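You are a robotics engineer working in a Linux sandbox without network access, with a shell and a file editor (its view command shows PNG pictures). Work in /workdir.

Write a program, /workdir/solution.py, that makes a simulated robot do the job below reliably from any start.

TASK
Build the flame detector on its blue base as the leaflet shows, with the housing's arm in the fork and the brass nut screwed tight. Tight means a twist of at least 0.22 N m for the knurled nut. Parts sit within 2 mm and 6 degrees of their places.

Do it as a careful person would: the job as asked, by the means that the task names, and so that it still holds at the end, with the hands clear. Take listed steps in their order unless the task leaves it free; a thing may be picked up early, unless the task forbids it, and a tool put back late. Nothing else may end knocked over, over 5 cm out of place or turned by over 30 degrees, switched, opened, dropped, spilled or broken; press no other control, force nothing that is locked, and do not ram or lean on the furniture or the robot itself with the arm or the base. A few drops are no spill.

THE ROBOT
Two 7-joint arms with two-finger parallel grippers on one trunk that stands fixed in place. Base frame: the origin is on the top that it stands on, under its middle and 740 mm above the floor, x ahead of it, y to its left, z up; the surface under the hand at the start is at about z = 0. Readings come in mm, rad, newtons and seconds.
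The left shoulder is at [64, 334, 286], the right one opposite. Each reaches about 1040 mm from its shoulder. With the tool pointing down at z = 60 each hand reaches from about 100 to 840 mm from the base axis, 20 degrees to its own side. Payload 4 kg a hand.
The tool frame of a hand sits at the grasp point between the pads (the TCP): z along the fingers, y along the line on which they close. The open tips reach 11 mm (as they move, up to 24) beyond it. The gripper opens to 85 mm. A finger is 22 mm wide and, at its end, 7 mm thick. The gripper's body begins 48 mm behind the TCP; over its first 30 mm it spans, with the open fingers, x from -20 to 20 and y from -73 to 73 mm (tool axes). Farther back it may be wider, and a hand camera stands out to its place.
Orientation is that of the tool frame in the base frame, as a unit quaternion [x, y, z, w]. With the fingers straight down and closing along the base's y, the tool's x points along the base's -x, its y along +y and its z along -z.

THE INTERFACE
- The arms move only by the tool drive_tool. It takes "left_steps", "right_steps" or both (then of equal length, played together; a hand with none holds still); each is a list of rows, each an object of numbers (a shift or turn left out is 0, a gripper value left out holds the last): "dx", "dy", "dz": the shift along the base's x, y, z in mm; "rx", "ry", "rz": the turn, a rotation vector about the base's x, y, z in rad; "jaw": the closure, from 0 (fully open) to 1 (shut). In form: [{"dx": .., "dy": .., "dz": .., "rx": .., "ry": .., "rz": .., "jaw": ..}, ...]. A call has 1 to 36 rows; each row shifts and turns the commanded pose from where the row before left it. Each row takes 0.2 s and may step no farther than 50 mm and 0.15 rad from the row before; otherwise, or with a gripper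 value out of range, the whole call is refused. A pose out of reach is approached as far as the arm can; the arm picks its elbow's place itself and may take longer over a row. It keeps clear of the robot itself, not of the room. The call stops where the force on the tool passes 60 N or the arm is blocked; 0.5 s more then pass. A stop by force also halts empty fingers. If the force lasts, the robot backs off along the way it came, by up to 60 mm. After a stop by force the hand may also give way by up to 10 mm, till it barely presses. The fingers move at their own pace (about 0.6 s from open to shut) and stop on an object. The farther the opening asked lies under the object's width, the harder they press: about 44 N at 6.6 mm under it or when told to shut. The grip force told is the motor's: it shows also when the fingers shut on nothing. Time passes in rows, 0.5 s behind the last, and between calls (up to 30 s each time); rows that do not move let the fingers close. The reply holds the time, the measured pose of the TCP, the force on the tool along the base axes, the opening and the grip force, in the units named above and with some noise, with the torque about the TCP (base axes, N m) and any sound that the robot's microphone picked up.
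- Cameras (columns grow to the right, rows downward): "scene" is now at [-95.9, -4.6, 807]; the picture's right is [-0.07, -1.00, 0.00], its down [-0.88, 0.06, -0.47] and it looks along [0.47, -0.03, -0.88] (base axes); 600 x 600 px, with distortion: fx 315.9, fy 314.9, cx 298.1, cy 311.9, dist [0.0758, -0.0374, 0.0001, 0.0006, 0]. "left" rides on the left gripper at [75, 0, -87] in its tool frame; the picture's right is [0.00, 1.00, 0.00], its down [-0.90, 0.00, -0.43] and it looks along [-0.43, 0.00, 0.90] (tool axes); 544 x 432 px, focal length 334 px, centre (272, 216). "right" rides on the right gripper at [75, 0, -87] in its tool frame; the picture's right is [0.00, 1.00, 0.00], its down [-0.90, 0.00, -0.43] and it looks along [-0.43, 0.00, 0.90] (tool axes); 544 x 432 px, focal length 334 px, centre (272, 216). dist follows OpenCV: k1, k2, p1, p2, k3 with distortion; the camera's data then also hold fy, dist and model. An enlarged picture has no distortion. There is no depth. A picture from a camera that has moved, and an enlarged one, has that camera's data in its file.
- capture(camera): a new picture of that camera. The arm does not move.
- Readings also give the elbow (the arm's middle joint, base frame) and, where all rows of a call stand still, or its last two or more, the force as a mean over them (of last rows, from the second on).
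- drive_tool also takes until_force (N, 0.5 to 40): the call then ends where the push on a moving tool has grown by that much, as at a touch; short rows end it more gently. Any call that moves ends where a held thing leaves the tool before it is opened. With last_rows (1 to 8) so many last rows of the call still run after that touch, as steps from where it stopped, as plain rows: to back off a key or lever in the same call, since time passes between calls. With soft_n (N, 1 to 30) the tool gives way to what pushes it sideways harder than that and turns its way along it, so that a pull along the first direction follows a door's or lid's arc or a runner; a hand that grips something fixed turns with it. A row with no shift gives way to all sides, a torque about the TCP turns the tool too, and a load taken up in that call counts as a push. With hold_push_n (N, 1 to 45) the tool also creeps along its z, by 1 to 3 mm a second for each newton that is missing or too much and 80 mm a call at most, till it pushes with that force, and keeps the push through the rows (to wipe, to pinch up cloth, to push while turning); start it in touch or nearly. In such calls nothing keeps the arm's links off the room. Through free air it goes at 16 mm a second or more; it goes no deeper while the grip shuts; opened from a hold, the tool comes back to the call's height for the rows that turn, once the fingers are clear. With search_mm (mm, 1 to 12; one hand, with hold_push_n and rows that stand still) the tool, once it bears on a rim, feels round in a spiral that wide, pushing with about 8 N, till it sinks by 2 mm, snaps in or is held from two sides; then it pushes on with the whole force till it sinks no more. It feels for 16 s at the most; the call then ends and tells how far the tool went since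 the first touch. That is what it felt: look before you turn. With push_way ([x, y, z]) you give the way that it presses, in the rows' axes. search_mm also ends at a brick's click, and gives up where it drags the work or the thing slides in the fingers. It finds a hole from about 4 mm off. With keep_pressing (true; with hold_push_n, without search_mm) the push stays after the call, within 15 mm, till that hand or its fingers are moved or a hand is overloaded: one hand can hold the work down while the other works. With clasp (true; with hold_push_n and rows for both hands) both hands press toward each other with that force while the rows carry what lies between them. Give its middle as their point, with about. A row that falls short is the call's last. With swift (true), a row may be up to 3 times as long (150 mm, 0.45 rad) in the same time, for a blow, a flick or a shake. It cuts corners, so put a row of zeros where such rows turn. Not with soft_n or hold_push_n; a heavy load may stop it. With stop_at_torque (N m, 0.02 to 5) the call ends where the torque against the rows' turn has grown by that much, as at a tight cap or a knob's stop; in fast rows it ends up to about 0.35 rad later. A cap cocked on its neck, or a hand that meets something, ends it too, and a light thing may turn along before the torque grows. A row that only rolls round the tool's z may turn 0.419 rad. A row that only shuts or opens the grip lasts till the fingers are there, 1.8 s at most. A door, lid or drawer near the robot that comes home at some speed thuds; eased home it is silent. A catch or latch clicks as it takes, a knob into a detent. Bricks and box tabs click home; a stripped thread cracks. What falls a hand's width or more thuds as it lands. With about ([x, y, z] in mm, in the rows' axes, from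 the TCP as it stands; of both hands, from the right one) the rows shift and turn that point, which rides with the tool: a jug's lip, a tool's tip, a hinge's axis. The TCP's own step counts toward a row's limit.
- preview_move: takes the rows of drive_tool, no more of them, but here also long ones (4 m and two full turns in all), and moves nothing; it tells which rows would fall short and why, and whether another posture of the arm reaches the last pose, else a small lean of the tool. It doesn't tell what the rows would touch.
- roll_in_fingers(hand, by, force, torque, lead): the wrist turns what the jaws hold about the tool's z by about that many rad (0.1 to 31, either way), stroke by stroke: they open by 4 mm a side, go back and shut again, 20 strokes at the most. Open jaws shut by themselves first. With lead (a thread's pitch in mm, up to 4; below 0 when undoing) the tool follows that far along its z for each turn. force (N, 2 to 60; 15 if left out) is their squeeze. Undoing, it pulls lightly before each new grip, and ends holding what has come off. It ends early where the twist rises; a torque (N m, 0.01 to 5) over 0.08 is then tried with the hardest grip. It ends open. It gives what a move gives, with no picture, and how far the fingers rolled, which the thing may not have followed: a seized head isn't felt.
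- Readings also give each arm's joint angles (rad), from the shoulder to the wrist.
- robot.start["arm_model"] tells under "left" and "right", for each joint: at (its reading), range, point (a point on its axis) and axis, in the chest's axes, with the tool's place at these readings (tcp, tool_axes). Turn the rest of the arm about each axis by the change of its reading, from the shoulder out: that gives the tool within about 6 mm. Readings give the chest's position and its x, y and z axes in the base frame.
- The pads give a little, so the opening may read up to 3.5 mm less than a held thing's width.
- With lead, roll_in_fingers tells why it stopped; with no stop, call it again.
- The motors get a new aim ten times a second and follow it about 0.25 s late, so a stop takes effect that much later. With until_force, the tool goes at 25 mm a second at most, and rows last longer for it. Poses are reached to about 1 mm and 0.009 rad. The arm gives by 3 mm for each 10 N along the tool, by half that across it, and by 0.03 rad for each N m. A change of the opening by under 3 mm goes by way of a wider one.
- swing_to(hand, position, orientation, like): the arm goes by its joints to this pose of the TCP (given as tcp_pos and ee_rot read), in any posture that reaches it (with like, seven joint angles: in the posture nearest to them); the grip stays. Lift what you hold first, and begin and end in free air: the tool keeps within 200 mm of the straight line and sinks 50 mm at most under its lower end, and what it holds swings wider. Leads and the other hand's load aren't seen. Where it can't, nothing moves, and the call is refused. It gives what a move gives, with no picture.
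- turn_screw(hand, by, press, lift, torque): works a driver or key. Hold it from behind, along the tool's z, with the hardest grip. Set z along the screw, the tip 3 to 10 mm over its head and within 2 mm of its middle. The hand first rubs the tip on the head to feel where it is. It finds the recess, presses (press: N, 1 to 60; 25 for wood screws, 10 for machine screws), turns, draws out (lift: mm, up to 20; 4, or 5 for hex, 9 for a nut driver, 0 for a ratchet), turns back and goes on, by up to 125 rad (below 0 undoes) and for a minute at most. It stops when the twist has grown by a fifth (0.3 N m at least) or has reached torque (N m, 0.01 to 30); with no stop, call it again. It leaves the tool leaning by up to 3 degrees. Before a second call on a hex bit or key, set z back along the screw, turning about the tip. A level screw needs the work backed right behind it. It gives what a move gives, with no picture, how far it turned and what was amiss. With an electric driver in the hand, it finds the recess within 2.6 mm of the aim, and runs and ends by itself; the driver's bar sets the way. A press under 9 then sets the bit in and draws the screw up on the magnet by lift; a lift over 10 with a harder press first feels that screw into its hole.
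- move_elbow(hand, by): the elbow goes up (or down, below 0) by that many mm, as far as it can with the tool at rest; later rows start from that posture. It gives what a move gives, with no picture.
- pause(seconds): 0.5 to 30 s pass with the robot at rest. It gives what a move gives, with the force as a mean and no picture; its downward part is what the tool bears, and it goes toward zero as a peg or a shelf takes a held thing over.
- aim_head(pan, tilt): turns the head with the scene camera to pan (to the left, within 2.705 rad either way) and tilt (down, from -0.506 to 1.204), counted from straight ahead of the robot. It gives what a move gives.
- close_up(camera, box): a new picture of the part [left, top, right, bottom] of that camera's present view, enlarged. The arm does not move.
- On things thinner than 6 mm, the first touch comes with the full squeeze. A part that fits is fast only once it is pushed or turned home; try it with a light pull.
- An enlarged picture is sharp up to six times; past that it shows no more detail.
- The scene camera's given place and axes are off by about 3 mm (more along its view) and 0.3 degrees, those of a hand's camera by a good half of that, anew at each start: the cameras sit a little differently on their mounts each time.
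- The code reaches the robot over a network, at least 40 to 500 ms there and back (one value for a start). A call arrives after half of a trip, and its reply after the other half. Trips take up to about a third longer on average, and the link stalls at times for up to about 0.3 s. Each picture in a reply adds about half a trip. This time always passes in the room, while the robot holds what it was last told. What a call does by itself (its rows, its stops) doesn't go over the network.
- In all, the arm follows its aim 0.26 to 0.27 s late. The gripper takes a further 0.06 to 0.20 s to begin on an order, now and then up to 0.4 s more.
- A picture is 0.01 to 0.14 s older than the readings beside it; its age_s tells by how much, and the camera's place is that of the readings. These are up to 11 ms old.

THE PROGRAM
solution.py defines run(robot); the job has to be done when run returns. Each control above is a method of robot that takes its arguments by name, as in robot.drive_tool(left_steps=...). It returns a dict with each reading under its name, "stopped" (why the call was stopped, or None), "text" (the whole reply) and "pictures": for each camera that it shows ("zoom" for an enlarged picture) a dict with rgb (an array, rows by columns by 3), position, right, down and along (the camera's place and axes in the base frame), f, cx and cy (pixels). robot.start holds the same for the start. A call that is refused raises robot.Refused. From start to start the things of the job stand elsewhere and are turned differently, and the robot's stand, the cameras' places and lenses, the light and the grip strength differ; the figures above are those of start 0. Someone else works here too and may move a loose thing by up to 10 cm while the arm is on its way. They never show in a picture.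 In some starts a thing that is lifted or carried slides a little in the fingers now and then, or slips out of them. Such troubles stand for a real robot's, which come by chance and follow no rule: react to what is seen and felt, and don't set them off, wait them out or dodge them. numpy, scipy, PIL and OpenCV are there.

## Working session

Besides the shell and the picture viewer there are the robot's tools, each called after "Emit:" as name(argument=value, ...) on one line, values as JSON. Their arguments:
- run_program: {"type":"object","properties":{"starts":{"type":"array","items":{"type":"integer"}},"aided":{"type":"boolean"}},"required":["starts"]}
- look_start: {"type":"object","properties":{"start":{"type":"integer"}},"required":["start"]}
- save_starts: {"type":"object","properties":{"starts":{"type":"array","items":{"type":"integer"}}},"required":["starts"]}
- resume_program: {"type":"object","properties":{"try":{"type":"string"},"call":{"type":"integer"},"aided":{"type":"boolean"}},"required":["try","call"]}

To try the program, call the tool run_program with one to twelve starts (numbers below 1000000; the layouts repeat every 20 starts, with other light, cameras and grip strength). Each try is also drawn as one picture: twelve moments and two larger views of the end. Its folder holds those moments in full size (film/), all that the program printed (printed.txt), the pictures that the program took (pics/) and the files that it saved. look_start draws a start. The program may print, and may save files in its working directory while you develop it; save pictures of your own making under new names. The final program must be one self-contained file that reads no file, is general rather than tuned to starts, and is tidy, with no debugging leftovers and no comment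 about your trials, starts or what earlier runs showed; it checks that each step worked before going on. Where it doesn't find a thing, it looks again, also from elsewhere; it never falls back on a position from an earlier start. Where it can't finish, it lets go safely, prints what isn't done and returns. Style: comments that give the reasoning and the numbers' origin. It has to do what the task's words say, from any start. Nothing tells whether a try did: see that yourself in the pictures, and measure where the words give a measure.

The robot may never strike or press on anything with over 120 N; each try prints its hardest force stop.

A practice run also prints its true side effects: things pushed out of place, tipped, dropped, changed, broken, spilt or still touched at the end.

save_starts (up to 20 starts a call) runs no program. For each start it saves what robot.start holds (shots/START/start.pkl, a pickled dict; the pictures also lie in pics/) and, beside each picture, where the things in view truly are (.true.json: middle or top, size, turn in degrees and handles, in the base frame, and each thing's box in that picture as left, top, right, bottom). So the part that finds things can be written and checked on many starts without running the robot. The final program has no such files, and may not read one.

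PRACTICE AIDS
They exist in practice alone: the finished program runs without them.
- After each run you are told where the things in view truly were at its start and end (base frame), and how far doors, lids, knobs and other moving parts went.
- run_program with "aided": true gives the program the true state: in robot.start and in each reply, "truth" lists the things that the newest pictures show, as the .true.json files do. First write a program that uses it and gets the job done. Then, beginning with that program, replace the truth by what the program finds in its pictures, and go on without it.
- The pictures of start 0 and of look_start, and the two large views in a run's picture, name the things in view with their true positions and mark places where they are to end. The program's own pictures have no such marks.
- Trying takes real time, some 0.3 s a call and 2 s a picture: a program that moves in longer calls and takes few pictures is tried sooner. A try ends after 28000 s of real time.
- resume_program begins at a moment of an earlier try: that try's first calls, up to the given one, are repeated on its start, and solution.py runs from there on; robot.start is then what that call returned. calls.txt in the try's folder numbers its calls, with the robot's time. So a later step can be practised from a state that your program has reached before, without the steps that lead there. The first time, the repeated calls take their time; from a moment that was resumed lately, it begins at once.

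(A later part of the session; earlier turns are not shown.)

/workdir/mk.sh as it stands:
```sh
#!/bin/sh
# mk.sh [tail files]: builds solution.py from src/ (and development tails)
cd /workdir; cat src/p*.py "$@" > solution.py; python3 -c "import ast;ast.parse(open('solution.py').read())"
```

```bash
cd /workdir; cat /tmp/cfg.py; cat dev/scr_tail.py; cat dev/trace_tail.py; cat ev.sh lg.sh; sed -n 268,315p src/p7_job.py
```

```text
SCR = {80: [(NUT, 'f'), (HOUSING, 'l')], 82: [(CHIMNEY, 'f'), (NUT, 'l')], 83: [(HOUSING, 'f'), (TUBE, 'f'), (RING, 'l')], 89: [(NUT, 'f'), (CHIMNEY, 'l'), (JET, 'l')]}
TRIES = 22


# ======== development: the robot first lays parts down ('l') or turns them over ('f'), then does the job
_leans = leans
def _scramble(robot, todo):
    global leans
    j = Job(robot); j.survey()
    for part, mode in todo:
        F = pose(np.diag([1., -1., -1.]), (0, 0, part.height))
        flipped = Part('x', [Round([(0, 0), (1, 0), (1, 1), (0, 1)])]); flipped.skin = apply(F, part.skin); flipped.height = part.height; flipped.middle = part.middle; HOLDS[flipped] = HOLDS[part]
        def leans(load):
            found = _leans(Match(flipped, load.pose @ F))
            return found if mode == 'f' else sorted([(c - 20, T, s) for c, T, s in _leans(load) if not s], key=lambda f: f[0])
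        for _ in range(5):
            try:
                thing = j.find(part); L('SAB', part.name, 'tilt %.0f' % np.degrees(tilt(thing.pose)))
                if tilt(thing.pose) > (2.8 if mode == 'f' else 1): break
                hand, grip = choose_grip(j.costs(thing.middle), thing, j.cloud(thing), lambda h, g: min((f[0] for f in leans(Match(part, inv(g)))), default=np.inf), j.tried)
                j.pick(hand, thing, grip); j.set_down(hand)
            except Exception as e:
                L('SAB trouble', repr(e)); j.recover()
        j.tried = []
    leans = _leans
    L('SAB scrambled'); j.strayed = False; j.missed = None
    j.run()
def _run(robot):
    import os
    _scramble(robot, SCR.get(int(os.getcwd().split('start')[-1]), []))


# ======== development tracing (not part of the final program)
import time, pickle, traceback, sys
from PIL import Image
np.set_printoptions(precision=1, suppress=True, linewidth=200)
_log = open('log.txt', 'w', buffering=1)
_n = [0, 0]
def L(*a): print(*a, file=_log)
def _P(T): return '%s t%.1f h%.0f' % (T[:3, 3], np.degrees(min(tilt(T), np.pi - tilt(T))), np.degrees(heading(T[:3, 0])))
class _Spy:
    def __init__(s, r): s._r = r
    def __getattr__(s, k):
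        f = getattr(s._r, k)
        if k in ('start', 'Refused'): return f
        def g(**a):
            _n[0] += 1
            r = f(**a)
            if k == 'preview_move' and 'fall short' in r['text']: L('   PREVIEW', r['text'][:230].replace('\n', ' '))
            if r.get('truth'): s.truth = r['truth']
            if r.get('sound') or 'sound' in r['text'].lower() or 'leant' in r['text']: L('   TEXT', [l for l in r['text'].split('\n') if 'sound' in l.lower() or 'leant' in l])
            return r
        return g
_call = Hand.call
def _c(self, control, **a):
    rows = a.get(self.name + '_steps', [])
    aim = self.aim
    r = _call(self, control, **a)
    if 'until_force' in a or r['stopped'] or control != 'drive_tool' or (len(rows) == 1 and 'dx' not in rows[0]) or np.abs(self.reading('ft_force')).max() > 4.5: L('  #%d t%.0f %s %s n%d %s -> %s err %s rot %.1f F %s op %.1f gf %.0f q3 %.2f q7 %.2f %s' % (_n[0], r['t'], self.name[0], control[:5], len(rows), {k: v for k, v in a.items() if k in ('until_force', 'by', 'torque', 'search_mm')} or '', _P(self.pose), self.pose[:3, 3] - aim[:3, 3], np.degrees(np.linalg.norm(rotvec(self.pose @ inv(aim)))), np.array(self.reading('ft_force')), self.opening, self.reading('gripper_force'), self.reading('joint angles')[2], self.reading('joint angles')[6], (r['stopped'] or '')[:90]))
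    if control == 'roll_in_fingers' and not globals().get('_keys'): globals()['_keys'] = 1; L([k for k in r if not k.startswith(('left', 'right'))])
    if control not in ('drive_tool', 'swing_to') or 'out of reach' in r['text'] or 'search_mm' in a: L('     ', ' '.join(l for l in r['text'].split('\n') if not l.startswith(('left_', 'right_', 'chest', 'head', 't:')))[:600])
    return r
Hand.call = _c
_settle = Hand.settle
def _s(self, goal, *a):
    n = _n[0]; _settle(self, goal, *a)
    L('  #%d settle x%d %s err %s q3 %.2f q7 %.2f' % (_n[0], _n[0] - n, _P(self.pose), self.pose[:3, 3] - goal[:3, 3], self.reading('joint angles')[2], self.reading('joint angles')[6]))
Hand.settle = _s
_look = Hand.look; _views = [None]
def _l(self, *a):
    _views[0] = _look(self, *a); return _views[0]
Hand.look = _l
_fit = fit
_depth = [0]
def _draw(part, T, view, screens, text):
    im = view.rgb.copy()
    for u in view.project(outline(placed(part.solids, T), view.eye, edge_gap(part), screens)[0]): cv2.circle(im, (int(u[0] * 4 - 2), int(u[1] * 4 - 2)), 3, (255, 0, 0), -1, cv2.LINE_AA, 2)
    _n[1] += 1
    cv2.putText(im, '%d %s' % (_n[1], text), (3, 16), 0, .55, (255, 255, 0), 1)
    Image.fromarray(im).save('v%03d.jpg' % _n[1], quality=88)
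def _traced(_fit):
    def _f(part, T, views, spread=FREE, screens=(), *a, **k):
        _depth[0] += 1
        try: m = _fit(part, T, views, spread, screens, *a, **k)
        finally: _depth[0] -= 1
        who = sys._getframe(1).f_code.co_name
        if not _depth[0] and who != 'rest_level':
            _draw(part, m.pose, views[-1], screens, '%s %.2f' % (who, m.share))
            L('   v%d %s %s sh %.2f sc %.0f %s moved %s' % (_n[1], who, part.name.split()[-1], m.share, m.score, _P(m.pose), m.pose[:3, 3] - T[:3, 3]))
        return m
    return _f
fit = _traced(fit); refit = _traced(refit)
_sn = spot_near
def spot_near(part, T, view, screens, *a):
    _depth[0] += 1
    try: m = _sn(part, T, view, screens, *a)
    finally: _depth[0] -= 1
    who = sys._getframe(1).f_code.co_name
    if who != 'inspect' and not _depth[0]:
        _draw(part, m.pose, view, screens, '%s %.2f' % (who, m.share)); L('   v%d %s %s sh %.2f %s moved %s' % (_n[1], who.replace('calibrate', 'spot_base'), part.name.split()[-1], m.share, _P(m.pose), m.pose[:3, 3] - T[:3, 3]))
    return m
_sh = spot_held
def spot_held(part, T, view, tool, fingers):
    _depth[0] += 1
    try: m = _sh(part, T, view, tool, fingers)
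    finally: _depth[0] -= 1
    _draw(part, m.pose, view, fingers, 'held %.2f' % m.share); L('   v%d held sh %.2f %s moved %s' % (_n[1], m.share, _P(m.pose), m.pose[:3, 3] - T[:3, 3]))
    return m
_wa = with_arm
def with_arm(match, view, screens):
    if match.part is not HOUSING: return match
    _depth[0] += 1
    try: m = _wa(match, view, screens)
    finally: _depth[0] -= 1
    if match.share > .4:
        _draw(m.part, m.pose, view, screens, 'arm %.2f' % m.share); L('   v%d arm sh %.2f %s' % (_n[1], m.share, _P(m.pose)))
    return m
_sb = spot_in_bore
def spot_in_bore(rim, view, screens):
    _depth[0] += 1
    try: m = _sb(rim, view, screens)
    finally: _depth[0] -= 1
    _draw(m.part, m.pose, view, screens, 'bore %.2f' % m.share); L('   v%d bore sh %.2f mid %s tilt %.0f' % (_n[1], m.share, m.middle, np.degrees(tilt(m.pose))))
    return m
def _quiet(f, show=False):
    def g(*a, **k):
        _depth[0] += 1; t0 = time.process_time()
        try: r = f(*a, **k)
        finally: _depth[0] -= 1
        if show and not _depth[0] and (a[4] == 16 or convincing(r)):
            _draw(r.part, r.pose, a[1], (), 'recognise %.2f' % r.share)
            L('   recognise v%d %s sh %.2f sc %.0f %s tilt %.0f' % (_n[1], r.part.name, r.share, r.score, _P(r.pose), np.degrees(tilt(r.pose))))
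        return r
    return g
recognise = _quiet(recognise, True); spot_fixtures = _quiet(spot_fixtures); spot_parts = _quiet(spot_parts)
def _wrap(name):
    f = getattr(Job, name)
    def g(self, *a, **k):
        t0 = time.process_time()
        if name not in ('travel', 'lift', 'touch_rim', 'check', 'sight', 'check_load', 'aim_at'): L('>', name, *[getattr(getattr(x, 'part', x), 'name', '') for x in a])
        try: r = f(self, *a, **k)
        except Exception as t:
            if not hasattr(t, 'told'):
                t.told = 1; L('!! TROUBLE in', name, t)
                if not isinstance(t, Trouble): L('Error', ''.join(l for l in traceback.format_exc().splitlines(True) if l.startswith('  File') and ' in g' not in l or not l.startswith(' '))); print('EXCEPTION', repr(t)[:100])
            raise
        if name == 'inspect' and len(self.built) < 6 and r:  # would the next part be seen falsely?
            self.built.append(Match(r.part, inv(self.base.pose) @ r.pose)); look = a[0].look; a[0].look = lambda *_: _views[0]; L('   (false test)')
            try: L('   FALSE POSITIVE') if f(self, a[0], STEPS[len(self.built)]) else 0
            finally: self.built.pop(); del a[0].look
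        if name == 'survey':
            for m in [self.base] + self.loose: L('   ', m.part.name, '%.2f %.0f' % (m.share, m.score), _P(m.pose))
        if name == 'calibrate': L('    fix', a[0].fix[:3, 3], np.degrees(rotvec(a[0].fix)) * 10, _P(self.base.pose))
        if name == 'check_load': L('    load', _P(a[0].load.pose))
        if time.process_time() - t0 > 3 and name != 'build': L('   (%s cpu %.0f)' % (name, time.process_time() - t0))
        return r
    setattr(Job, name, g)
for _k in [k for k, v in vars(Job).items() if callable(v) and k not in ('__init__', 'run', 'stack', 'solids', 'cloud', 'top', 'needed', 'route', 'easiest', 'seated', 'on_socket', 'costs', 'note', 'guesses', 'landings', 'let_go', 'vantages', 'follow_base', 'park', 'visit', 'forget', 'in_mouth')]: _wrap(_k)
_cg = choose_grip
def choose_grip(*a, **k):
    t0 = time.process_time(); r = _cg(*a, **k)
    L('   grip', r and (r[0].name, _P(r[1]), 'world', _P(a[1].pose @ r[1])), 'cpu %.1f' % (time.process_time() - t0))
    return r
_run = globals().get('run')
def run(robot):
    spy = _Spy(robot)
    try: (_run or (lambda r: Job(r).run()))(spy)
    except Exception:
        tb = ''.join(l for l in traceback.format_exc().splitlines(True) if l.startswith('  File') and ' in g' not in l or not l.startswith(' ')); L(tb); print(tb[-150:])
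    L('calls', _n[0], 'cpu', time.process_time())
#!/bin/sh
# ev.sh RUNDIR-prefix: events only (troubles, steps, big forces, stops)
for d in /workdir/runs/$1*; do echo "== $d"; python3 - $d <<'P'
import sys,re
out=[]
for l in open(sys.argv[1]+'/log.txt'):
    l=re.sub(r' +',' ',l.strip()).replace('[ ','[')
    f=re.search(r'F \[([^\]]*)\]',l); F=max(abs(float(x)) for x in f.group(1).split()) if f else 0
    if l.startswith('> build'): out.append('\n'+l.split()[-1]+':')
    elif l.startswith('!!'): out.append('!!'+re.sub('stopped in row|; the commanded.*|the |arm was ','',l[14:])+';')
    elif l.startswith(('> set_down','> shove','> press','> fish','> find_strayed','> survey','> screw')): out.append(l.split()[1])
    elif l.startswith('grip'): 
        m=re.search(r"'(\w)\w+', '\[.*?\] t([\d.]+).*\] t([\d.]+)",l); out.append('%s%d/%d'%(m.group(1),float(m.group(2)),float(m.group(3))) if m else 'none')
    elif 'FALSE POS' in l or l.startswith(('TEXT','File','calls','SAB')) or 'Error' in l: out.append(l[:130])
    elif l.startswith('PREVIEW'): out.append('pv') if out[-1]!='pv' else 0
    elif F>9: out.append('F%d@%s'%(F,l.split()[0]))
    elif l.startswith('#') and 'stopped' in l: out.append('stop@'+l.split()[0])
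    elif 'fingers rolled:' in l: out.append('r'+l.split()[2][:4])
    elif re.match(r'v\d+ (inspect|held|aim_at|check)',l):
        sh=float(re.search(r'sh ([\d.]+)',l).group(1)); mv=max(abs(float(x)) for x in re.search(r'moved \[([^\]]*)',l).group(1).split())
        if 'false test' not in prev and (sh<.58 or mv>3): out.append('%s:%s%.2f/%.1f'%(l.split()[0],l.split()[1][:4],sh,mv))
    prev=l if not l.startswith('>') else prev if 'prev' in dir() else ''
print(' '.join(out).replace(' \n',' | '))
P
done
#!/bin/sh
# lg.sh RUN [from pattern]: compact log; V=1 keeps settle lines
sed -n "/${2:-.}/,\$p" $(ls -d /workdir/runs/$1* | head -1)/log.txt | grep -v "${V:+^NOTHING}${V:-settle x\|^    load\|spot_base\| swing \|^> find\|^> inspect\|^> plan\|cpu [0-9]*)$}" | sed 's/\[ */[/g; s/ *\]/]/g; s/  */ /g; s/\. / /g; s/{.until_force.: \([0-9]*\)}/uf\1/; s/ drive n/ n/; s/ q3 [-0-9.]* q7 [-0-9.]*//; s/ rot [0-9.]*//' | cut -c1-${W:-170}
                        self.missed = None
                        return match
            if sure and self.missed is None:  # it was there, so the survey is out of date
                break
        self.missed, self.strayed = [*places, self.base.middle][0], True
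        raise Trouble(f'the {part.name} is not where it was seen')

    def find_strayed(self, step):
        """The step's part, if it has been left in or on what is built so far."""
        point = apply(self.base.pose, (0, 0, step.entry))
        if not (hand := self.visit(point, 85)):
            raise Trouble('the base cannot be looked at')
        return (self.inspect(hand, step) or step is STEPS[2] and self.peer(hand) or
                self.sight(hand, step.part, point, 35, [step.seat, *np.arange(PLATE_TOP, self.top() + 6, 13)]))

    def check(self, hand, thing):
        """Measures the thing again from where the hand is now."""
        view = hand.look(thing.middle, thing.part.reach + 8)
        screens = hand.fingers() + self.solids()
        views = thing.views[-1:] + [view]
        match = with_arm(rest_level(refit(thing.part, thing.pose, views, FREE, screens), views, screens), view, screens)
        if match.share < SEEN:
            raise Trouble(f'the {thing.part.name} is no longer where it was seen')
        thing.pose, thing.views = match.pose, views

    def check_load(self, hand):
        """Measures how the part sits in the fingers."""
        part, tool = hand.load.part, hand.pose
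        if not hand.holding:
            raise Trouble(f'the {part.name} is not in the fingers')
        T = tool @ hand.load.pose
        view = hand.look(apply(T, part.middle), part.reach + 14)
        match = with_arm(spot_held(part, T, view, tool, hand.fingers()), view, hand.fingers())
        if match.share < FAINT:
            raise Trouble(f'the {part.name} cannot be made out in the fingers')
        hand.load = Match(part, inv(tool) @ match.pose)

    def aim_at(self, hand, step):
        """Moves the detector's model to where its guide for this step is seen: the arms and the play add 3 mm."""
        own = hand.fingers() + (placed(hand.load.part.solids, hand.pose @ hand.load.pose) if hand.load else [])
        seen = False
        for part in [BASE] if step.guide is BASE else dict.fromkeys((BASE, HOUSING, step.guide)):
            if part in (BASE, HOUSING):
                height, half = (25, 80) if part is BASE else (step.entry - 8, 42)
                view = hand.look(apply(self.base.pose, height * UP), half)
            elif not seen:  # a small guide is easily mistaken, so it only refines what a large part has shown
                break
            T = next(m.pose for m in self.stack() if m.part is part)
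```

```bash
cd /workdir; cat src/p3_hand.py src/p6_plan.py
```

```text
# ---------------------------------------------------------------- arms

WRIST = (0, 0, -310)  # where the wrist bends, in the tool frame
DOWN = pose(np.diag([-1., 1., -1.]))  # fingers straight down, the camera on the robot's side


class Trouble(Exception):
    """A step did not work out; the message says what was seen or felt."""


def closure(opening):
    return float(np.clip(1 - opening / 85, 0, 1))


class Hand:
    """One arm with its gripper and camera."""

    def __init__(self, robot, name, state):
        self.robot, self.name, self.state = robot, name, state
        self.side = 1 if name == 'left' else -1
        model = robot.start['arm_model'][name]
        chest = pose(np.array(robot.start['chest axes']).T, robot.start['chest position'])
        self.zero, self.limits = np.array(model['at']), np.array(model['range'])
        self.points, self.axes = apply(chest, model['point']), unit(np.array(model['axis']) @ chest[:3, :3].T)
        self.tool = chest @ pose(np.array(model['tool_axes']).T, model['tcp'])
        self.aim = self.pose  # rows add to the commanded pose, which the arm follows to about 1 mm
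        self.mount = inv(self.pose) @ camera_pose(robot.start['pictures'][name])
        self.fix = None  # the camera's true pose in its given frame, once that has been measured
        self.load = None  # what the fingers hold, as a match in the tool frame
        self.parked = False
        self.way_back = []  # from the end of its last journey to the middle of that

    def reading(self, what):
        return self.state[f'{self.name}_{what}']

    @property
    def pose(self):
        return pose(Rotation.from_quat(self.reading('ee_rot')).as_matrix(), self.reading('tcp_pos'))

    @property
    def opening(self):
        return self.reading('opening')

    @property
    def holding(self):
        return self.load is not None and self.reading('gripper_force') > 5 and self.opening > 3

    def call(self, control, **arguments):
        try:
            reply = getattr(self.robot, control)(**arguments)
        except self.robot.Refused as refusal:
            raise Trouble(f'{control} was refused: {refusal}') from None
        self.state.update(reply)
        if reply['stopped'] or control != 'drive_tool' or 'out of reach' in reply['text']:
            self.aim = self.pose
        return reply

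    # -- kinematics

    def forward(self, q):
        T, points, axes = np.eye(4), [], []
        for p, a, by in zip(self.points, self.axes, q - self.zero):
            points.append(apply(T, p))
            axes.append(T[:3, :3] @ a)
            R = turn(a * by)
            T = T @ pose(R, p - R @ p)
        return T @ self.tool, np.array(points), np.array(axes)

    def posture(self, goal):
        """Joint angles for the goal with the elbow straight up, or None if that nears a joint's end."""
        wrist = apply(goal, WRIST) - self.points[1]
        bearing = heading(wrist)
        q = np.array([-self.side * bearing, .3, 0, 1.8, 0, 1., -self.side * wrap(heading(goal[:3, 0]) - bearing)])
        free = [0, 1, 3, 4, 5, 6]
        for _ in range(30):
            T, points, axes = self.forward(q)
            error = np.r_[goal[:3, 3] - T[:3, 3], 300 * rotvec(goal @ inv(T))]
            if np.abs(error).max() < 1:
                q = wrap(q)
                margin = np.minimum(q - self.limits[:, 0], self.limits[:, 1] - q)
                return q if (margin > (.2, .2, .2, .03, .2, .1, .3)).all() else None
            J = np.r_[np.cross(axes, T[:3, 3] - points).T, 300 * axes.T][:, free]
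            step = np.linalg.solve(J.T @ J + 100 * np.eye(6), J.T @ error)
            q[free] += step * min(1, .5 / np.abs(step).max())
        return None

    def roll_to(self, goal):
        """The tool's roll about its own z on the way to goal, round the side that the last joint allows."""
        start = self.aim
        leant = swing(start[:3, 2], goal[:3, 2]) @ start[:3, :3]
        roll = heading((leant.T @ goal[:3, :3])[:, 0])
        q0, q1 = np.array(self.reading('joint angles')), self.posture(goal)
        if q1 is None or abs(q1[6] - q0[6]) < 1.5:
            return roll
        way = [self.forward(q0 + (q1 - q0) * s)[0] for s in np.linspace(0, 1, 13)]
        by_joints = sum(rotvec(inv(a) @ b)[2] for a, b in zip(way, way[1:]))
        return by_joints + wrap(roll - by_joints)

    # -- moving

    def path(self, goal, step=40., start=None, roll=None):
        """Poses on the straight way to goal, one for each row; it rolls the short way round unless told otherwise."""
        start = self.aim if start is None else start
        lean = rotvec(swing(start[:3, 2], goal[:3, 2]))
        if roll is None:
            roll = heading(((turn(lean) @ start[:3, :3]).T @ goal[:3, :3])[:, 0])
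        way = goal[:3, 3] - start[:3, 3]
        count = int(max(np.linalg.norm(way) / step, np.hypot(np.linalg.norm(lean), roll) / .14)) + 1
        return [pose(turn(lean * s) @ start[:3, :3] @ turn((0, 0, roll * s)), start[:3, 3] + way * s)
                for s in np.arange(1, count + 1) / count]

    def rows(self, path):
        return [dict(zip(('dx', 'dy', 'dz', 'rx', 'ry', 'rz'), np.r_[b[:3, 3] - a[:3, 3], rotvec(b @ inv(a))].tolist()))
                for a, b in zip([self.aim, *path], path)]

    def can_follow(self, path):
        """Asks the robot, which also knows its own body and the other arm."""
        every = len(path) // 36 + 1
        rows = self.rows(path[(len(path) - 1) % every::every])
        return not rows or 'fall short' not in self.robot.preview_move(**{f'{self.name}_steps': rows})['text']

    def follow(self, path, opening=None, **options):
        """Drives along the path; tells why it was stopped, if it was."""
        for first in range(0, len(path), 36):
            rows = self.rows(path[first:first + 36])
            if opening is not None:
                rows[0]['jaw'] = closure(opening)
            self.aim = path[first:first + 36][-1]
            reply = self.call('drive_tool', **{f'{self.name}_steps': rows}, **options)
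            if reply['stopped']:
                return reply['stopped']
        return None

    def go(self, path, opening=None):
        """Drives along a path on which nothing should stop it."""
        if stop := self.follow(path, opening):
            raise Trouble(f'the {self.name} arm was {stop}')

    def move(self, goal, step=40., **options):
        return self.follow(self.path(goal, step), **options)

    def settle(self, goal, across=.5, along=1.):
        """Moves to goal and corrects till it is that near, sideways and in height.

        The joints stick and then jump by about 1 mm, so a move ends up to 2.5 mm off and a full correction overshoots.
        """
        for attempt in range(9):
            error = self.pose[:3, 3] - goal[:3, 3]
            if attempt or np.abs(self.aim - goal).max() < 1e-6:
                slack = 1 + attempt / 8
                if (np.hypot(*error[:2]) < across * slack and abs(error[2]) < along * slack
                        and np.linalg.norm(rotvec(self.pose @ inv(goal))) < max(.012, .01 * across)):
                    return
                self.aim = pose(self.pose[:3, :3], goal[:3, 3] + .75 * error)
            self.go(self.path(goal, 25))
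        if np.linalg.norm(error) > across + 2.5:
            raise Trouble(f'the {self.name} arm stays {np.linalg.norm(error):.0f} mm short of a pose')

    def feel(self, goal, force, step=2.):
        """Moves to goal in short rows; tells whether a touch of that many newtons stopped it."""
        return bool(self.move(goal, step, until_force=force))

    def jaws(self, opening):
        self.call('drive_tool', **{f'{self.name}_steps': [{'jaw': closure(opening)}]})

    def fingers(self):
        """The fingers as placed solids, for what they hide from the camera."""
        return [(block(*box.T.ravel()), self.pose) for box in hand_boxes(self.opening)[:6]]

    def look(self, point, half):
        """A close-up that reaches half (mm) to each side of the point."""
        fix = np.eye(4) if self.fix is None else self.fix
        picture = self.robot.start['pictures'][self.name]
        size = np.array(picture['rgb'].shape[1::-1])
        q = apply(inv(self.pose @ self.mount @ fix), point)
        reach = np.minimum(picture['f'] * half / max(q[2], 30) * size / size.min(), size / 2)
        middle = np.clip((picture['cx'], picture['cy']) + picture['f'] * q[:2] / max(q[2], 30), reach, size - reach)
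        reply = self.robot.close_up(camera=self.name, box=np.r_[middle - reach, middle + reach].tolist())
        return view_of(reply['pictures']['zoom'], fix)

    def swing_to(self, goal):
        q = self.posture(goal)
        if q is None:
            raise Trouble('a pose is out of reach')
        self.call('swing_to', hand=self.name, position=goal[:3, 3].tolist(), like=q.tolist(),
                  orientation=Rotation.from_matrix(goal[:3, :3]).as_quat().tolist())


def camera_pose(picture):
    u, _, vt = np.linalg.svd(np.array([picture['right'], picture['down'], picture['along']], float).T)
    return pose(u @ vt, picture['position'])


# ---------------------------------------------------------------- choosing grips and ways

BACK = 65.  # from this far back along the tool, the camera sees a part clear of the fingers
HOVER = 38.  # with its load this far over the detector, the camera sees the detector's top past it
STEEP = .45  # the cosine of the tool's greatest slant; a flatter tool would bring the forearm down to the table
SPARE = 9.  # the fingers open this much wider than the part
NEED = np.array([.6, 1.5, 3] * 2 + [5] * 7)  # least gap for each of hand_boxes; the pads' corners are really round


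@lru_cache(None)
def grips(part):
    """Poses of the tool on the part, with a cost that grows as they slant or leave the middle of the pads."""
    found, raised = [], 1.4 if part in (RING, NUT) else 3  # those two are short
    for pitch in np.radians([0, 10, 20, 32, 45, 57, 90, 123, 135, 180]):
        width, height, depth = (HOLDS_BELOW if pitch > 2 else HOLDS)[part]
        for across, inset, higher, lean in itertools.product((0, 4, -4, 7, -7), {depth, min(depth, 3.5)}, (0, raised),
                                                             (pitch, -pitch) if 0 < pitch < 3 else (pitch,)):
            G = shift(z=height + higher) @ DOWN @ pose(turn((0, lean, 0))) @ shift(-across, 0, inset - tip_reach(width))
            found.append((4 * pitch + (pitch > 0) + .25 * abs(across) + (inset < depth) + (higher > 0), G))
    for across, inset, sign in itertools.product((0, 5, -5, 8, -8), (3.5, 2), (1, -1)):  # by its ends, only to move it
        G = shift(*part.middle) @ pose(turn((0, np.pi / 2, 0))) @ spin(sign * np.pi / 2)
        found.append((12 + .25 * abs(across) - inset / 2, G @ shift(-across, 0, inset - tip_reach(part.height))))
    return sorted(found, key=lambda f: f[0])


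def by_ends(grip):
    return abs(grip[2, 1]) > .7


def span(part, grip):
    """The part's width between the fingers, and the point of its axis that they centre."""
    width, height, _ = (HOLDS_BELOW if grip[2, 2] > .4 else HOLDS)[part]
    return (part.height, part.middle) if by_ends(grip) else (width, height * UP)


def righted(load):
    """A ring is alike at both ends, so whichever end is nearer to the hand counts as its top."""
    return Match(RING, load.pose @ RING.over) if load.part is RING and load.pose[2, 2] > 0 else load


def with_load(hand, opening=None):
    """hand_boxes, and a box round what the hand holds."""
    boxes = hand_boxes(hand.opening if opening is None else opening)
    if not hand.load:
        return boxes
    skin = apply(hand.load.pose, hand.load.part.skin)
    return np.array([*boxes, (skin.min(0), skin.max(0))])


def nearby(cloud, point):
    return cloud[np.linalg.norm(cloud[:, :2] - point[:2], axis=1) < 120 + 1.5 * cloud[:, 2]]


def strain(hand, T):
    """A cost for how near the arm is to its limits at T, or None if it cannot be there."""
    x, y, _ = apply(T, WRIST) * (1, hand.side, 1)
    if x < 60 and y < 60 or np.hypot(x - 60, y + 332) < 135:  # the wrist would be round the pole, or at the other arm
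        return None
    if -T[2, 2] < STEEP or (q := hand.posture(T)) is None:
        return None
    margin = np.minimum(q - hand.limits[:, 0], hand.limits[:, 1] - q)
    return float((np.maximum(0, 1 - margin / (.6, .6, .6, .25, .6, .4, 1.1)) ** 2).sum() * 3 + 4 * max(0, .75 - q[3]))


def access(hand, T, opening, cloud):
    """The cost of bringing the tool to T along its z with that opening, or None if it would touch something."""
    boxes = hand_boxes(opening)
    if (clearance(T, boxes, cloud) < NEED).any():
        return None
    costs = [strain(hand, T), strain(hand, T @ shift(z=-BACK))]
    if None in costs or any((clearance(T @ shift(z=-d), boxes, cloud) < NEED).any() for d in (12, 35, BACK)):
        return None
    tips = apply(T, (0, 0, tip_reach(opening)))[2]
    room = clearance(shift(z=50) @ T, boxes, cloud[cloud[:, 2] > tips - .5] + 50 * UP)  # beside the hand, not under it
    return max(costs) + 4 * float((np.maximum(0, 1 - room / (3 * NEED + 6)) ** 2).max())


def spins(part, T):
    """Turns about the part's axis at which it may be gripped; on a leaning part, two close level."""
    if part is JET and tilt(T) < .8:
        return [a + b for a in around(6) + np.pi / 6 for b in (0, .2, -.2)]  # on the flats of its hexagon
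    return around(24) + heading(T[2, :2])


def landings(hand, part, G, seats, slack, cloud):
    """The seats that the part, gripped at G, can be taken to: (cost, seat, how far over it the fingers must stop)."""
    opening = HOLDS[part][0] + SPARE
    boxes, need = np.vstack([hand_boxes(opening), hand_boxes(opening - SPARE)[[0, 3]]]), np.r_[NEED, 0, 0]  # pads open and shut
    for seat in seats if -G[2, 2] > STEEP else ():
        def clear(short):
            return (clearance(shift(z=short) @ seat @ G, boxes, cloud) >= need).all()
        if clear(slack):
            short = 0 if clear(0) else slack - next(s for s in np.arange(0, slack + 1, .5) if not clear(slack - s - .5))
            cost = access(hand, shift(z=short) @ seat @ G, opening, cloud)
            if cost is not None:
                yield cost + .2 * short, seat, short


def choose_grip(hands, thing, cloud, onward, tried):
    """The cheapest (hand, grip) for the thing, or None.

    hands maps each hand to its cost, and onward(hand, grip) is the cost of what follows. Each (hand, pose) in tried
    makes poses like it dearer, so that a grip that failed is not repeated.
    """
    part, best, least = thing.part, None, np.inf
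    cloud = nearby(cloud, thing.middle)
    for base_cost, G in grips(part):
        if base_cost + min(hands.values()) >= least:
            break
        later, width = {}, span(part, G)[0]
        shut = hand_boxes(width + 2.5)
        for a, (hand, cost) in itertools.product(spins(part, thing.pose), hands.items()):
            grip = spin(a) @ G
            T = thing.pose @ grip
            cost += base_cost + .15 * abs(wrap(heading(T[:3, 0]) - heading(hand.pose[:3, 0]))) * (not hand.parked)
            cost += sum(3 + 3 * (h is hand) for h, S in tried
                        if np.linalg.norm(S[:3, 3] - T[:3, 3]) < 20 and abs(S[:3, 1] @ T[:3, 1]) > .93)
            key = hand, round(float(a % (2 * np.pi / part.folds)), 2) if part.folds else 0  # what follows depends on these
            if cost + later.get(key, 0) >= least or -T[2, 2] < STEEP or lowest(T, shut).min() < 0:
                continue
            if part is HOUSING and grip[0, 0] < -.15:  # its arm would point away from the camera and be hidden
                continue
            if clearance(shift(z=500) @ grip, shut, part.skin + 500 * UP).min() < .2:  # a flange or the arm is in the way
                continue
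            here = access(hand, T, width + SPARE, cloud)
            if here is None or cost + here >= least:
                continue
            if key not in later:
                later[key] = onward(hand, grip)
            if cost + here + later[key] < least:
                best, least = (hand, grip), cost + here + later[key]
    return best


def effort(hand, point):
    """A cost of using this hand there: the arms work best 290 to 560 mm from their feet."""
    distance = np.linalg.norm(point[:2] - hand.points[0, :2])
    return max(0, 290 - distance) / 30 + max(0, distance - 560) / 70 + distance / 1e3


def free_spots(hand, cloud):
    """Some places on the mat, well apart, with room all round and in easy reach; each with a cost."""
    low, spots = cKDTree(cloud[cloud[:, 2] < 130, :2]), []
    grid = np.array(list(itertools.product(range(140, 461, 20), range(-320, 321, 20))), float)
    room = low.query(grid)[0]
    costs = np.maximum(0, 80 - room) / 10 + [effort(hand, p) + np.linalg.norm(p - hand.pose[:2, 3]) / 400 for p in grid]
    for i in np.argsort(costs):
        if room[i] > 30 and all(np.linalg.norm(grid[i] - p) > 65 for _, p in spots):
            spots.append((costs[i], grid[i]))
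    return spots[:14]


def leans(load):
    """Tool poses that rest the load at the origin, the best first: (cost, pose, whether it will stand upright)."""
    part, axis, found = load.part, load.pose[:3, 2], []
    boxes = hand_boxes(span(part, inv(load.pose))[0] + SPARE)
    tipping = np.arctan2(part.skin[part.skin[:, 2] < 1, 0].max(), part.height / 2)
    for pitch in {*wrap(np.arctan2(axis[0], -axis[2]) + around(4)), *np.radians([-57, -40, -20, 0, 20, 40, 57])}:
        T = DOWN @ pose(turn((pitch, 0, 0) if by_ends(inv(load.pose)) else (0, pitch, 0)))
        lean, foot = tilt(T @ load.pose), apply(T @ load.pose, part.skin)[:, 2].min()
        fall = max(0, (NEED + .2 + foot - lowest(T, boxes)).max())
        if fall < 8 and abs(pitch) < 1.1:
            lean = min(lean, np.pi - lean) if part is RING else lean
            stands = lean < max(.6 * tipping, tipping - .25)
            found.append((fall + (5 * lean if stands else 20 + 10 * abs(lean - np.pi / 2)),
                          shift(*-apply(T @ load.pose, part.middle)[:2], fall - foot) @ T, stands))
    return sorted(found, key=lambda f: f[0])


def choose_rest(hand, hands, cloud):
    """A tool pose that puts the load on the mat: upright, or else lying so that a slanted grip can stand it up."""
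    best, least, opening = None, np.inf, hand.opening + SPARE + 1
    for (lean_cost, T, stands), (spot_cost, spot) in itertools.product(leans(hand.load), free_spots(hand, cloud)):
        near = nearby(cloud, spot)
        for a in around(12):
            goal = shift(*spot) @ spin(a) @ T
            cost = lean_cost + spot_cost + .05 * abs(wrap(heading(goal[:3, 0]) - heading(hand.pose[:3, 0])))
            if cost < least and not stands:
                top = unit((goal @ hand.load.pose)[:3, 2] * (1, 1, 0))
                z, x = unit(-top - UP), unit(UP - top)  # from over the part's top end, with the camera uppermost
                again = pose(np.c_[x, np.cross(z, x), z], np.r_[spot, 30] + 25 * top)
                cost += min((c for h in hands if (c := access(h, again, opening, near)) is not None), default=15)
            if cost < least and (here := access(hand, goal, opening, near)) is not None and cost + here < least:
                best, least = goal, cost + here
    return best


def choose_shove(hands, thing, cloud):
    """(hand, start, end) of a stroke with shut fingers that pushes the thing to where there is more room."""
    skin, cloud = apply(thing.pose, thing.part.skin), nearby(cloud, thing.middle)
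    floor, roof = skin[:, 2].min(), skin[:, 2].max()
    others = cKDTree(cloud[(cloud[:, 2] > floor + 1.5) & (cloud[:, 2] < 200), :2])
    strokes = []
    for a, height in itertools.product(around(16), np.arange(floor + 2, min(roof - 2.5, floor + 20), 2.5)):
        way = spin(a)[:3, 0]
        rooms = [others.query((skin + d * way)[:, :2])[0] for d in (0, 5, 15, 30)]
        if min(r.min() for r in rooms[1:]) >= min(rooms[0].min(), 3) and rooms[-1].mean() > rooms[0].mean() + 4:
            behind = ((skin[skin[:, 2] > height] - thing.middle) @ way).min() - 15
            tips = (thing.middle + behind * way) * (1, 1, 0) + (height + tip_reach(0)) * UP
            strokes += [(rooms[-1].mean() - .3 * height, shift(*tips) @ spin(a + b) @ DOWN, way) for b in around(4)]
    for _, T, way in sorted(strokes, key=lambda s: -s[0]):
        for hand in sorted(hands, key=hands.get):
            if all(access(hand, shift(*d * way) @ T, 0, cloud) is not None for d in (0, 18, 35)):
                return hand, T, shift(*35 * way) @ T
    return None
```

```bash
cd /workdir; sed -i 's/TRIES = 22/TRIES = 28/' /tmp/cfg.py; ./mk.sh dev/trace_tail.py dev/scr_tail.py /tmp/cfg.py
```

```text
(no output)
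```

Emit:
run_program(starts=[80,82,83,89])

```text
start 80: the program ran to its end; ended at 893 s after 567 calls; force stops 0; side effects: none; picture: runs/025_start80/film.png
truly, at the start (base frame, mm): detector base middle [244.0, 19.0, 33.0], turned -64.0 degrees; flame jet middle [430.0, -246.0, 18.0], turned 5.0 degrees; collector housing middle [278.0, 205.0, 33.0], turned -90.0 degrees; insulator ring middle [271.0, -351.0, 4.0], turned -82.0 degrees; collector tube middle [372.0, -9.0, 18.0], turned -6.0 degrees; insulator ring middle [421.0, -157.0, 4.0], turned -43.0 degrees; castle chimney middle [495.0, 269.0, 15.0], turned -117.0 degrees; knurled nut middle [350.0, 165.0, 16.0], turned -90.0 degrees; flame detector leaflet middle [558.0, -65.0, 133.0], turned -90.0 degrees; detector small parts board middle [295.0, -178.0, 11.0], turned -82.0 degrees; green wipes box middle [580.0, 385.0, 40.0], turned -82.0 degrees; detector metal parts board middle [310.0, 200.0, 4.0], turned -90.0 degrees; purple glove carton middle [580.0, -385.0, 35.0], turned -96.0 degrees
truly, at the end (base frame, mm): detector base middle [244.0, 19.0, 33.0], turned -64.0 degrees; collector housing middle [253.0, 1.0, 65.0], turned -66.0 degrees; collector tube middle [244.0, 20.0, 86.0], turned -22.0 degrees; castle chimney middle [244.0, 20.0, 104.0], turned -160.0 degrees; knurled nut middle [244.0, 20.0, 89.0], turned -127.0 degrees; centrifuge stop key middle [451.0, 804.0, 166.0], slid to -0.0 (shut 0.0, open 2.0); green wipes box middle [580.0, 385.0, 40.0], turned -82.0 degrees; centrifuge start key middle [451.0, 844.0, 166.0], slid to -0.0 (shut 0.0, open 2.0); purple glove carton middle [580.0, -385.0, 35.0], turned -96.0 degrees
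truly, parts that move: centrifuge stop key slides from 0 (shut) to 2 (open) mm: -0 at the start, -0 to -0 on the way, -0 at the end; centrifuge start key slides from 0 (shut) to 2 (open) mm: -0 at the start, -0 to -0 on the way, -0 at the end
The detector is built and its nut is tight.

start 82: the program ran to its end; ended at 989 s after 489 calls; force stops 0; side effects: none; picture: runs/025_start82/film.png
truly, at the start (base frame, mm): detector base middle [268.0, 24.0, 33.0], turned 90.0 degrees; flame jet middle [184.0, -99.0, 26.0], turned 177.0 degrees; collector housing middle [228.0, 255.0, 33.0], turned -90.0 degrees; insulator ring middle [387.0, 79.0, 4.0], turned 174.0 degrees; collector tube middle [203.0, -289.0, 18.0], turned 42.0 degrees; insulator ring middle [349.0, -88.0, 10.0], turned -178.0 degrees; castle chimney middle [290.0, 164.0, 19.0], turned -116.0 degrees; knurled nut middle [143.0, 98.0, 8.0], turned -54.0 degrees; green wipes box middle [530.0, 435.0, 40.0], turned -82.0 degrees; flame detector leaflet middle [522.0, 101.0, 133.0], turned -90.0 degrees; detector small parts board middle [260.0, -150.0, 11.0], turned -90.0 degrees; detector metal parts board middle [260.0, 250.0, 4.0], turned -90.0 degrees; purple glove carton middle [530.0, -335.0, 35.0], turned -96.0 degrees
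truly, at the end (base frame, mm): detector base middle [268.0, 24.0, 33.0], turned 90.0 degrees; collector housing middle [267.0, 44.0, 65.0], turned 90.0 degrees; collector tube middle [268.0, 23.0, 86.0], turned 44.0 degrees; castle chimney middle [268.0, 23.0, 104.0], turned 178.0 degrees; knurled nut middle [267.0, 24.0, 89.0], turned -79.0 degrees; green wipes box middle [530.0, 435.0, 40.0], turned -82.0 degrees; purple glove carton middle [530.0, -335.0, 35.0], turned -96.0 degrees; detector metal parts board middle [260.0, 250.0, 4.0], turned -90.0 degrees
truly, parts that move: centrifuge stop key slides from 0 (shut) to 2 (open) mm: -0 at the start, -0 to -0 on the way, -0 at the end
The detector is built and its nut is tight.

start 83: the program ran to its end; ended at 1163 s after 615 calls; force stops 0; side effects: none; picture: runs/025_start83/film.png
truly, at the start (base frame, mm): detector base middle [337.0, -68.0, 33.0], turned -100.0 degrees; flame jet middle [409.0, -286.0, 18.0], turned 30.0 degrees; collector housing middle [411.0, 266.0, 25.0], turned 7.0 degrees; insulator ring middle [233.0, -190.0, 12.0], turned -70.0 degrees; collector tube middle [359.0, -243.0, 26.0], turned -13.0 degrees; insulator ring middle [333.0, -339.0, 4.0], turned -153.0 degrees; castle chimney middle [433.0, 138.0, 15.0], turned -72.0 degrees; knurled nut middle [393.0, 69.0, 12.0], turned 150.0 degrees; flame detector leaflet middle [577.0, -33.0, 133.0], turned -93.0 degrees; detector metal parts board middle [310.0, 150.0, 4.0], turned -90.0 degrees; detector small parts board middle [310.0, -250.0, 11.0], turned -90.0 degrees; green wipes box middle [580.0, 335.0, 40.0], turned -82.0 degrees; purple glove carton middle [580.0, -435.0, 35.0],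 turned -96.0 degrees
truly, at the end (base frame, mm): detector base middle [337.0, -68.0, 33.0], turned -100.0 degrees; collector housing middle [333.0, -88.0, 65.0], turned -101.0 degrees; collector tube middle [337.0, -69.0, 86.0], turned -26.0 degrees; castle chimney middle [337.0, -68.0, 104.0], turned -103.0 degrees; knurled nut middle [337.0, -68.0, 89.0], turned 125.0 degrees; centrifuge stop key middle [452.0, 754.0, 166.0], slid to -0.0 (shut 0.0, open 2.0); centrifuge start key middle [452.0, 794.0, 166.0], slid to -0.0 (shut 0.0, open 2.0); detector small parts board middle [310.0, -250.0, 11.0], turned -90.0 degrees; purple glove carton middle [580.0, -435.0, 35.0], turned -96.0 degrees; green wipes box middle [580.0, 335.0, 40.0], turned -82.0 degrees
truly, parts that move: centrifuge stop key slides from 0 (shut) to 2 (open) mm: -0 at the start, -0 to -0 on the way, -0 at the end; centrifuge start key slides from 0 (shut) to 2 (open) mm: -0 at the start, -0 to -0 on the way, -0 at the end
The detector is built and its nut is tight.

start 89: the program ran to its end; ended at 1108 s after 672 calls; force stops 0; side effects: none; picture: runs/025_start89/film.png
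truly, at the start (base frame, mm): detector base middle [217.0, -75.0, 33.0], turned 80.0 degrees; flame jet middle [425.0, -384.0, 18.0], turned 116.0 degrees; collector housing middle [469.0, 285.0, 25.0], turned 104.0 degrees; insulator ring middle [302.0, -184.0, 12.0], turned 158.0 degrees; collector tube middle [459.0, -296.0, 18.0], turned -118.0 degrees; insulator ring middle [470.0, -132.0, 4.0], turned -77.0 degrees; castle chimney middle [436.0, 146.0, 23.0], turned 159.0 degrees; knurled nut middle [469.0, -61.0, 8.0], turned -88.0 degrees; flame detector leaflet middle [619.0, -83.0, 133.0], turned -86.0 degrees; detector small parts board middle [360.0, -250.0, 11.0], turned -90.0 degrees; detector metal parts board middle [360.0, 150.0, 4.0], turned -90.0 degrees; green wipes box middle [630.0, 335.0, 40.0], turned -82.0 degrees; purple glove carton middle [630.0, -435.0, 35.0], turned -96.0 degrees
truly, at the end (base frame, mm): detector base middle [217.0, -75.0, 33.0], turned 80.0 degrees; collector housing middle [220.0, -54.0, 65.0], turned 80.0 degrees; collector tube middle [216.0, -75.0, 86.0], turned -119.0 degrees; insulator ring middle [216.0, -74.0, 76.0], turned -52.0 degrees; castle chimney middle [216.0, -75.0, 104.0], turned 167.0 degrees; knurled nut middle [216.0, -75.0, 89.0], turned -120.0 degrees; centrifuge stop key middle [501.0, 754.0, 166.0], slid to -0.0 (shut 0.0, open 2.0); detector small parts board middle [360.0, -250.0, 11.0], turned -90.0 degrees
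truly, parts that move: centrifuge stop key slides from 0 (shut) to 2 (open) mm: -0 at the start, -0 to -0 on the way, -0 at the end
The detector is built and its nut is tight.
```

```bash
cd /workdir; cp -r src src_025; ./ev.sh 025
```

```text
== /workdir/runs/025_start80
survey SAB knurled nut tilt 0 SAB trouble KeyError(<<run_path>.Part object at 0x7f234e6d7a10>) survey SAB knurled nut tilt 0 SAB trouble KeyError(<<run_path>.Part object at 0x7f234e6d7a10>) survey SAB knurled nut tilt 0 SAB trouble KeyError(<<run_path>.Part object at 0x7f234e6d7a10>) survey SAB knurled nut tilt 0 SAB trouble KeyError(<<run_path>.Part object at 0x7f234e6d7a10>) survey SAB knurled nut tilt 0 SAB trouble KeyError(<<run_path>.Part object at 0x7f234e6d7a10>) survey SAB housing tilt 0 SAB trouble KeyError(<<run_path>.Part object at 0x7f234e40f890>) survey SAB housing tilt 0 SAB trouble KeyError(<<run_path>.Part object at 0x7f234e40f890>) survey SAB housing tilt 0 SAB trouble KeyError(<<run_path>.Part object at 0x7f234e40f890>) survey SAB housing tilt 0 SAB trouble KeyError(<<run_path>.Part object at 0x7f234e40f890>) survey SAB housing tilt 0 SAB trouble KeyError(<<run_path>.Part object at 0x7f234e40f890>) survey SAB scrambled survey | jet: r0/0 | housing: r0/0 v45:held0.56/0.2 | ring: r0/0 | tube: r0/0 | ring: l0/0 pv !!travel left hand has no clear way; survey | ring: l0/0 | chimney: l0/0 | nut: l0/0 screw r17.1 r1.97 r0.01 calls 567 cpu 354.085335752
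== /workdir/runs/025_start82
survey SAB castle chimney tilt 22 SAB trouble KeyError(<<run_path>.Part object at 0x7f6cb2da7ac0>) survey !!find castle chimney is not where it was seen; SAB trouble Trouble('the castle chimney is not where it was seen') survey SAB castle chimney tilt 0 SAB trouble KeyError(<<run_path>.Part object at 0x7f6cb2da7ac0>) survey SAB castle chimney tilt 0 SAB trouble KeyError(<<run_path>.Part object at 0x7f6cb2da7ac0>) survey SAB castle chimney tilt 0 SAB trouble KeyError(<<run_path>.Part object at 0x7f6cb2da7ac0>) survey SAB knurled nut tilt 0 SAB trouble KeyError(<<run_path>.Part object at 0x7f6cc7303c50>) survey SAB knurled nut tilt 0 SAB trouble KeyError(<<run_path>.Part object at 0x7f6cc7303c50>) survey SAB knurled nut tilt 0 SAB trouble KeyError(<<run_path>.Part object at 0x7f6cc7303c50>) survey SAB knurled nut tilt 0 SAB trouble KeyError(<<run_path>.Part object at 0x7f6cc7303c50>) survey SAB knurled nut tilt 0 SAB trouble KeyError(<<run_path>.Part object at 0x7f6cc7303c50>) survey SAB scrambled survey | jet: l0/0 | housing: r0/0 | ring: r0/0 | tube: l0/0 | ring: r20/23 | chimney: r0/0 | nut: r0/0 v92:aim_0.51/0.8 screw r16.7 r2.47 r0.03 calls 489 cpu 287.420116293
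== /workdir/runs/025_start83
survey SAB housing tilt 0 SAB trouble KeyError(<<run_path>.Part object at 0x7fc6788cfac0>) survey SAB housing tilt 0 SAB trouble KeyError(<<run_path>.Part object at 0x7fc6788cfac0>) survey SAB housing tilt 0 SAB trouble KeyError(<<run_path>.Part object at 0x7fc6788cfac0>) survey SAB housing tilt 0 SAB trouble KeyError(<<run_path>.Part object at 0x7fc6788cfac0>) survey SAB housing tilt 0 SAB trouble KeyError(<<run_path>.Part object at 0x7fc6788cfac0>) survey SAB collector tube tilt 0 SAB trouble KeyError(<<run_path>.Part object at 0x7fc6786abb10>) survey SAB collector tube tilt 0 SAB trouble KeyError(<<run_path>.Part object at 0x7fc6786abb10>) survey SAB collector tube tilt 0 SAB trouble KeyError(<<run_path>.Part object at 0x7fc6786abb10>) survey SAB collector tube tilt 0 SAB trouble KeyError(<<run_path>.Part object at 0x7fc6786abb10>) survey SAB collector tube tilt 0 SAB trouble KeyError(<<run_path>.Part object at 0x7fc6786abb10>) survey SAB insulator ring tilt 0 SAB trouble KeyError(<<run_path>.Part object at 0x7fc6786ab890>) survey SAB insulator ring tilt 0 SAB trouble KeyError(<<run_path>.Part object at 0x7fc6786ab890>) survey SAB insulator ring tilt 0 SAB trouble KeyError(<<run_path>.Part object at 0x7fc6786ab890>) survey SAB insulator ring tilt 0 SAB trouble KeyError(<<run_path>.Part object at 0x7fc6786ab890>) survey SAB insulator ring tilt 0 SAB trouble KeyError(<<run_path>.Part object at 0x7fc6786ab890>) survey SAB scrambled survey | jet: r0/0 | housing: l0/0 v48:held0.55/1.9 | ring: l0/0 | tube: r0/0 | ring: r0/0 | chimney: l0/0 | nut: l0/15 screw r16.0 r2.49 r0.14 calls 615 cpu 587.165991419
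== /workdir/runs/025_start89
survey SAB knurled nut tilt 0 SAB trouble KeyError(<<run_path>.Part object at 0x7f95d75a7b70>) survey SAB knurled nut tilt 0 SAB trouble KeyError(<<run_path>.Part object at 0x7f95d75a7b70>) survey SAB knurled nut tilt 0 SAB trouble KeyError(<<run_path>.Part object at 0x7f95d75a7b70>) survey SAB knurled nut tilt 0 SAB trouble KeyError(<<run_path>.Part object at 0x7f95d75a7b70>) survey SAB knurled nut tilt 0 SAB trouble KeyError(<<run_path>.Part object at 0x7f95d75a7b70>) survey SAB castle chimney tilt 0 SAB trouble KeyError(<<run_path>.Part object at 0x7f95d72fb890>) survey SAB castle chimney tilt 0 SAB trouble KeyError(<<run_path>.Part object at 0x7f95d72fb890>) survey SAB castle chimney tilt 0 SAB trouble KeyError(<<run_path>.Part object at 0x7f95d72fb890>) survey SAB castle chimney tilt 0 SAB trouble KeyError(<<run_path>.Part object at 0x7f95d72fb890>) survey SAB castle chimney tilt 0 SAB trouble KeyError(<<run_path>.Part object at 0x7f95d72fb890>) survey SAB flame jet tilt 0 SAB trouble KeyError(<<run_path>.Part object at 0x7f95ebb03c50>) survey SAB flame jet tilt 0 SAB trouble KeyError(<<run_path>.Part object at 0x7f95ebb03c50>) survey SAB flame jet tilt 0 SAB trouble KeyError(<<run_path>.Part object at 0x7f95ebb03c50>) survey SAB flame jet tilt 0 SAB trouble KeyError(<<run_path>.Part object at 0x7f95ebb03c50>) survey SAB flame jet tilt 0 SAB trouble KeyError(<<run_path>.Part object at 0x7f95ebb03c50>) survey SAB scrambled survey | jet: r0/0 | housing: l0/0 | ring: r0/0 | tube: r0/0 | ring: r0/0 | chimney: l0/0 | nut: l0/0 v96:aim_0.53/1.1 screw r17.9 r1.34 r0.03 pv calls 672 cpu 404.296250883
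```

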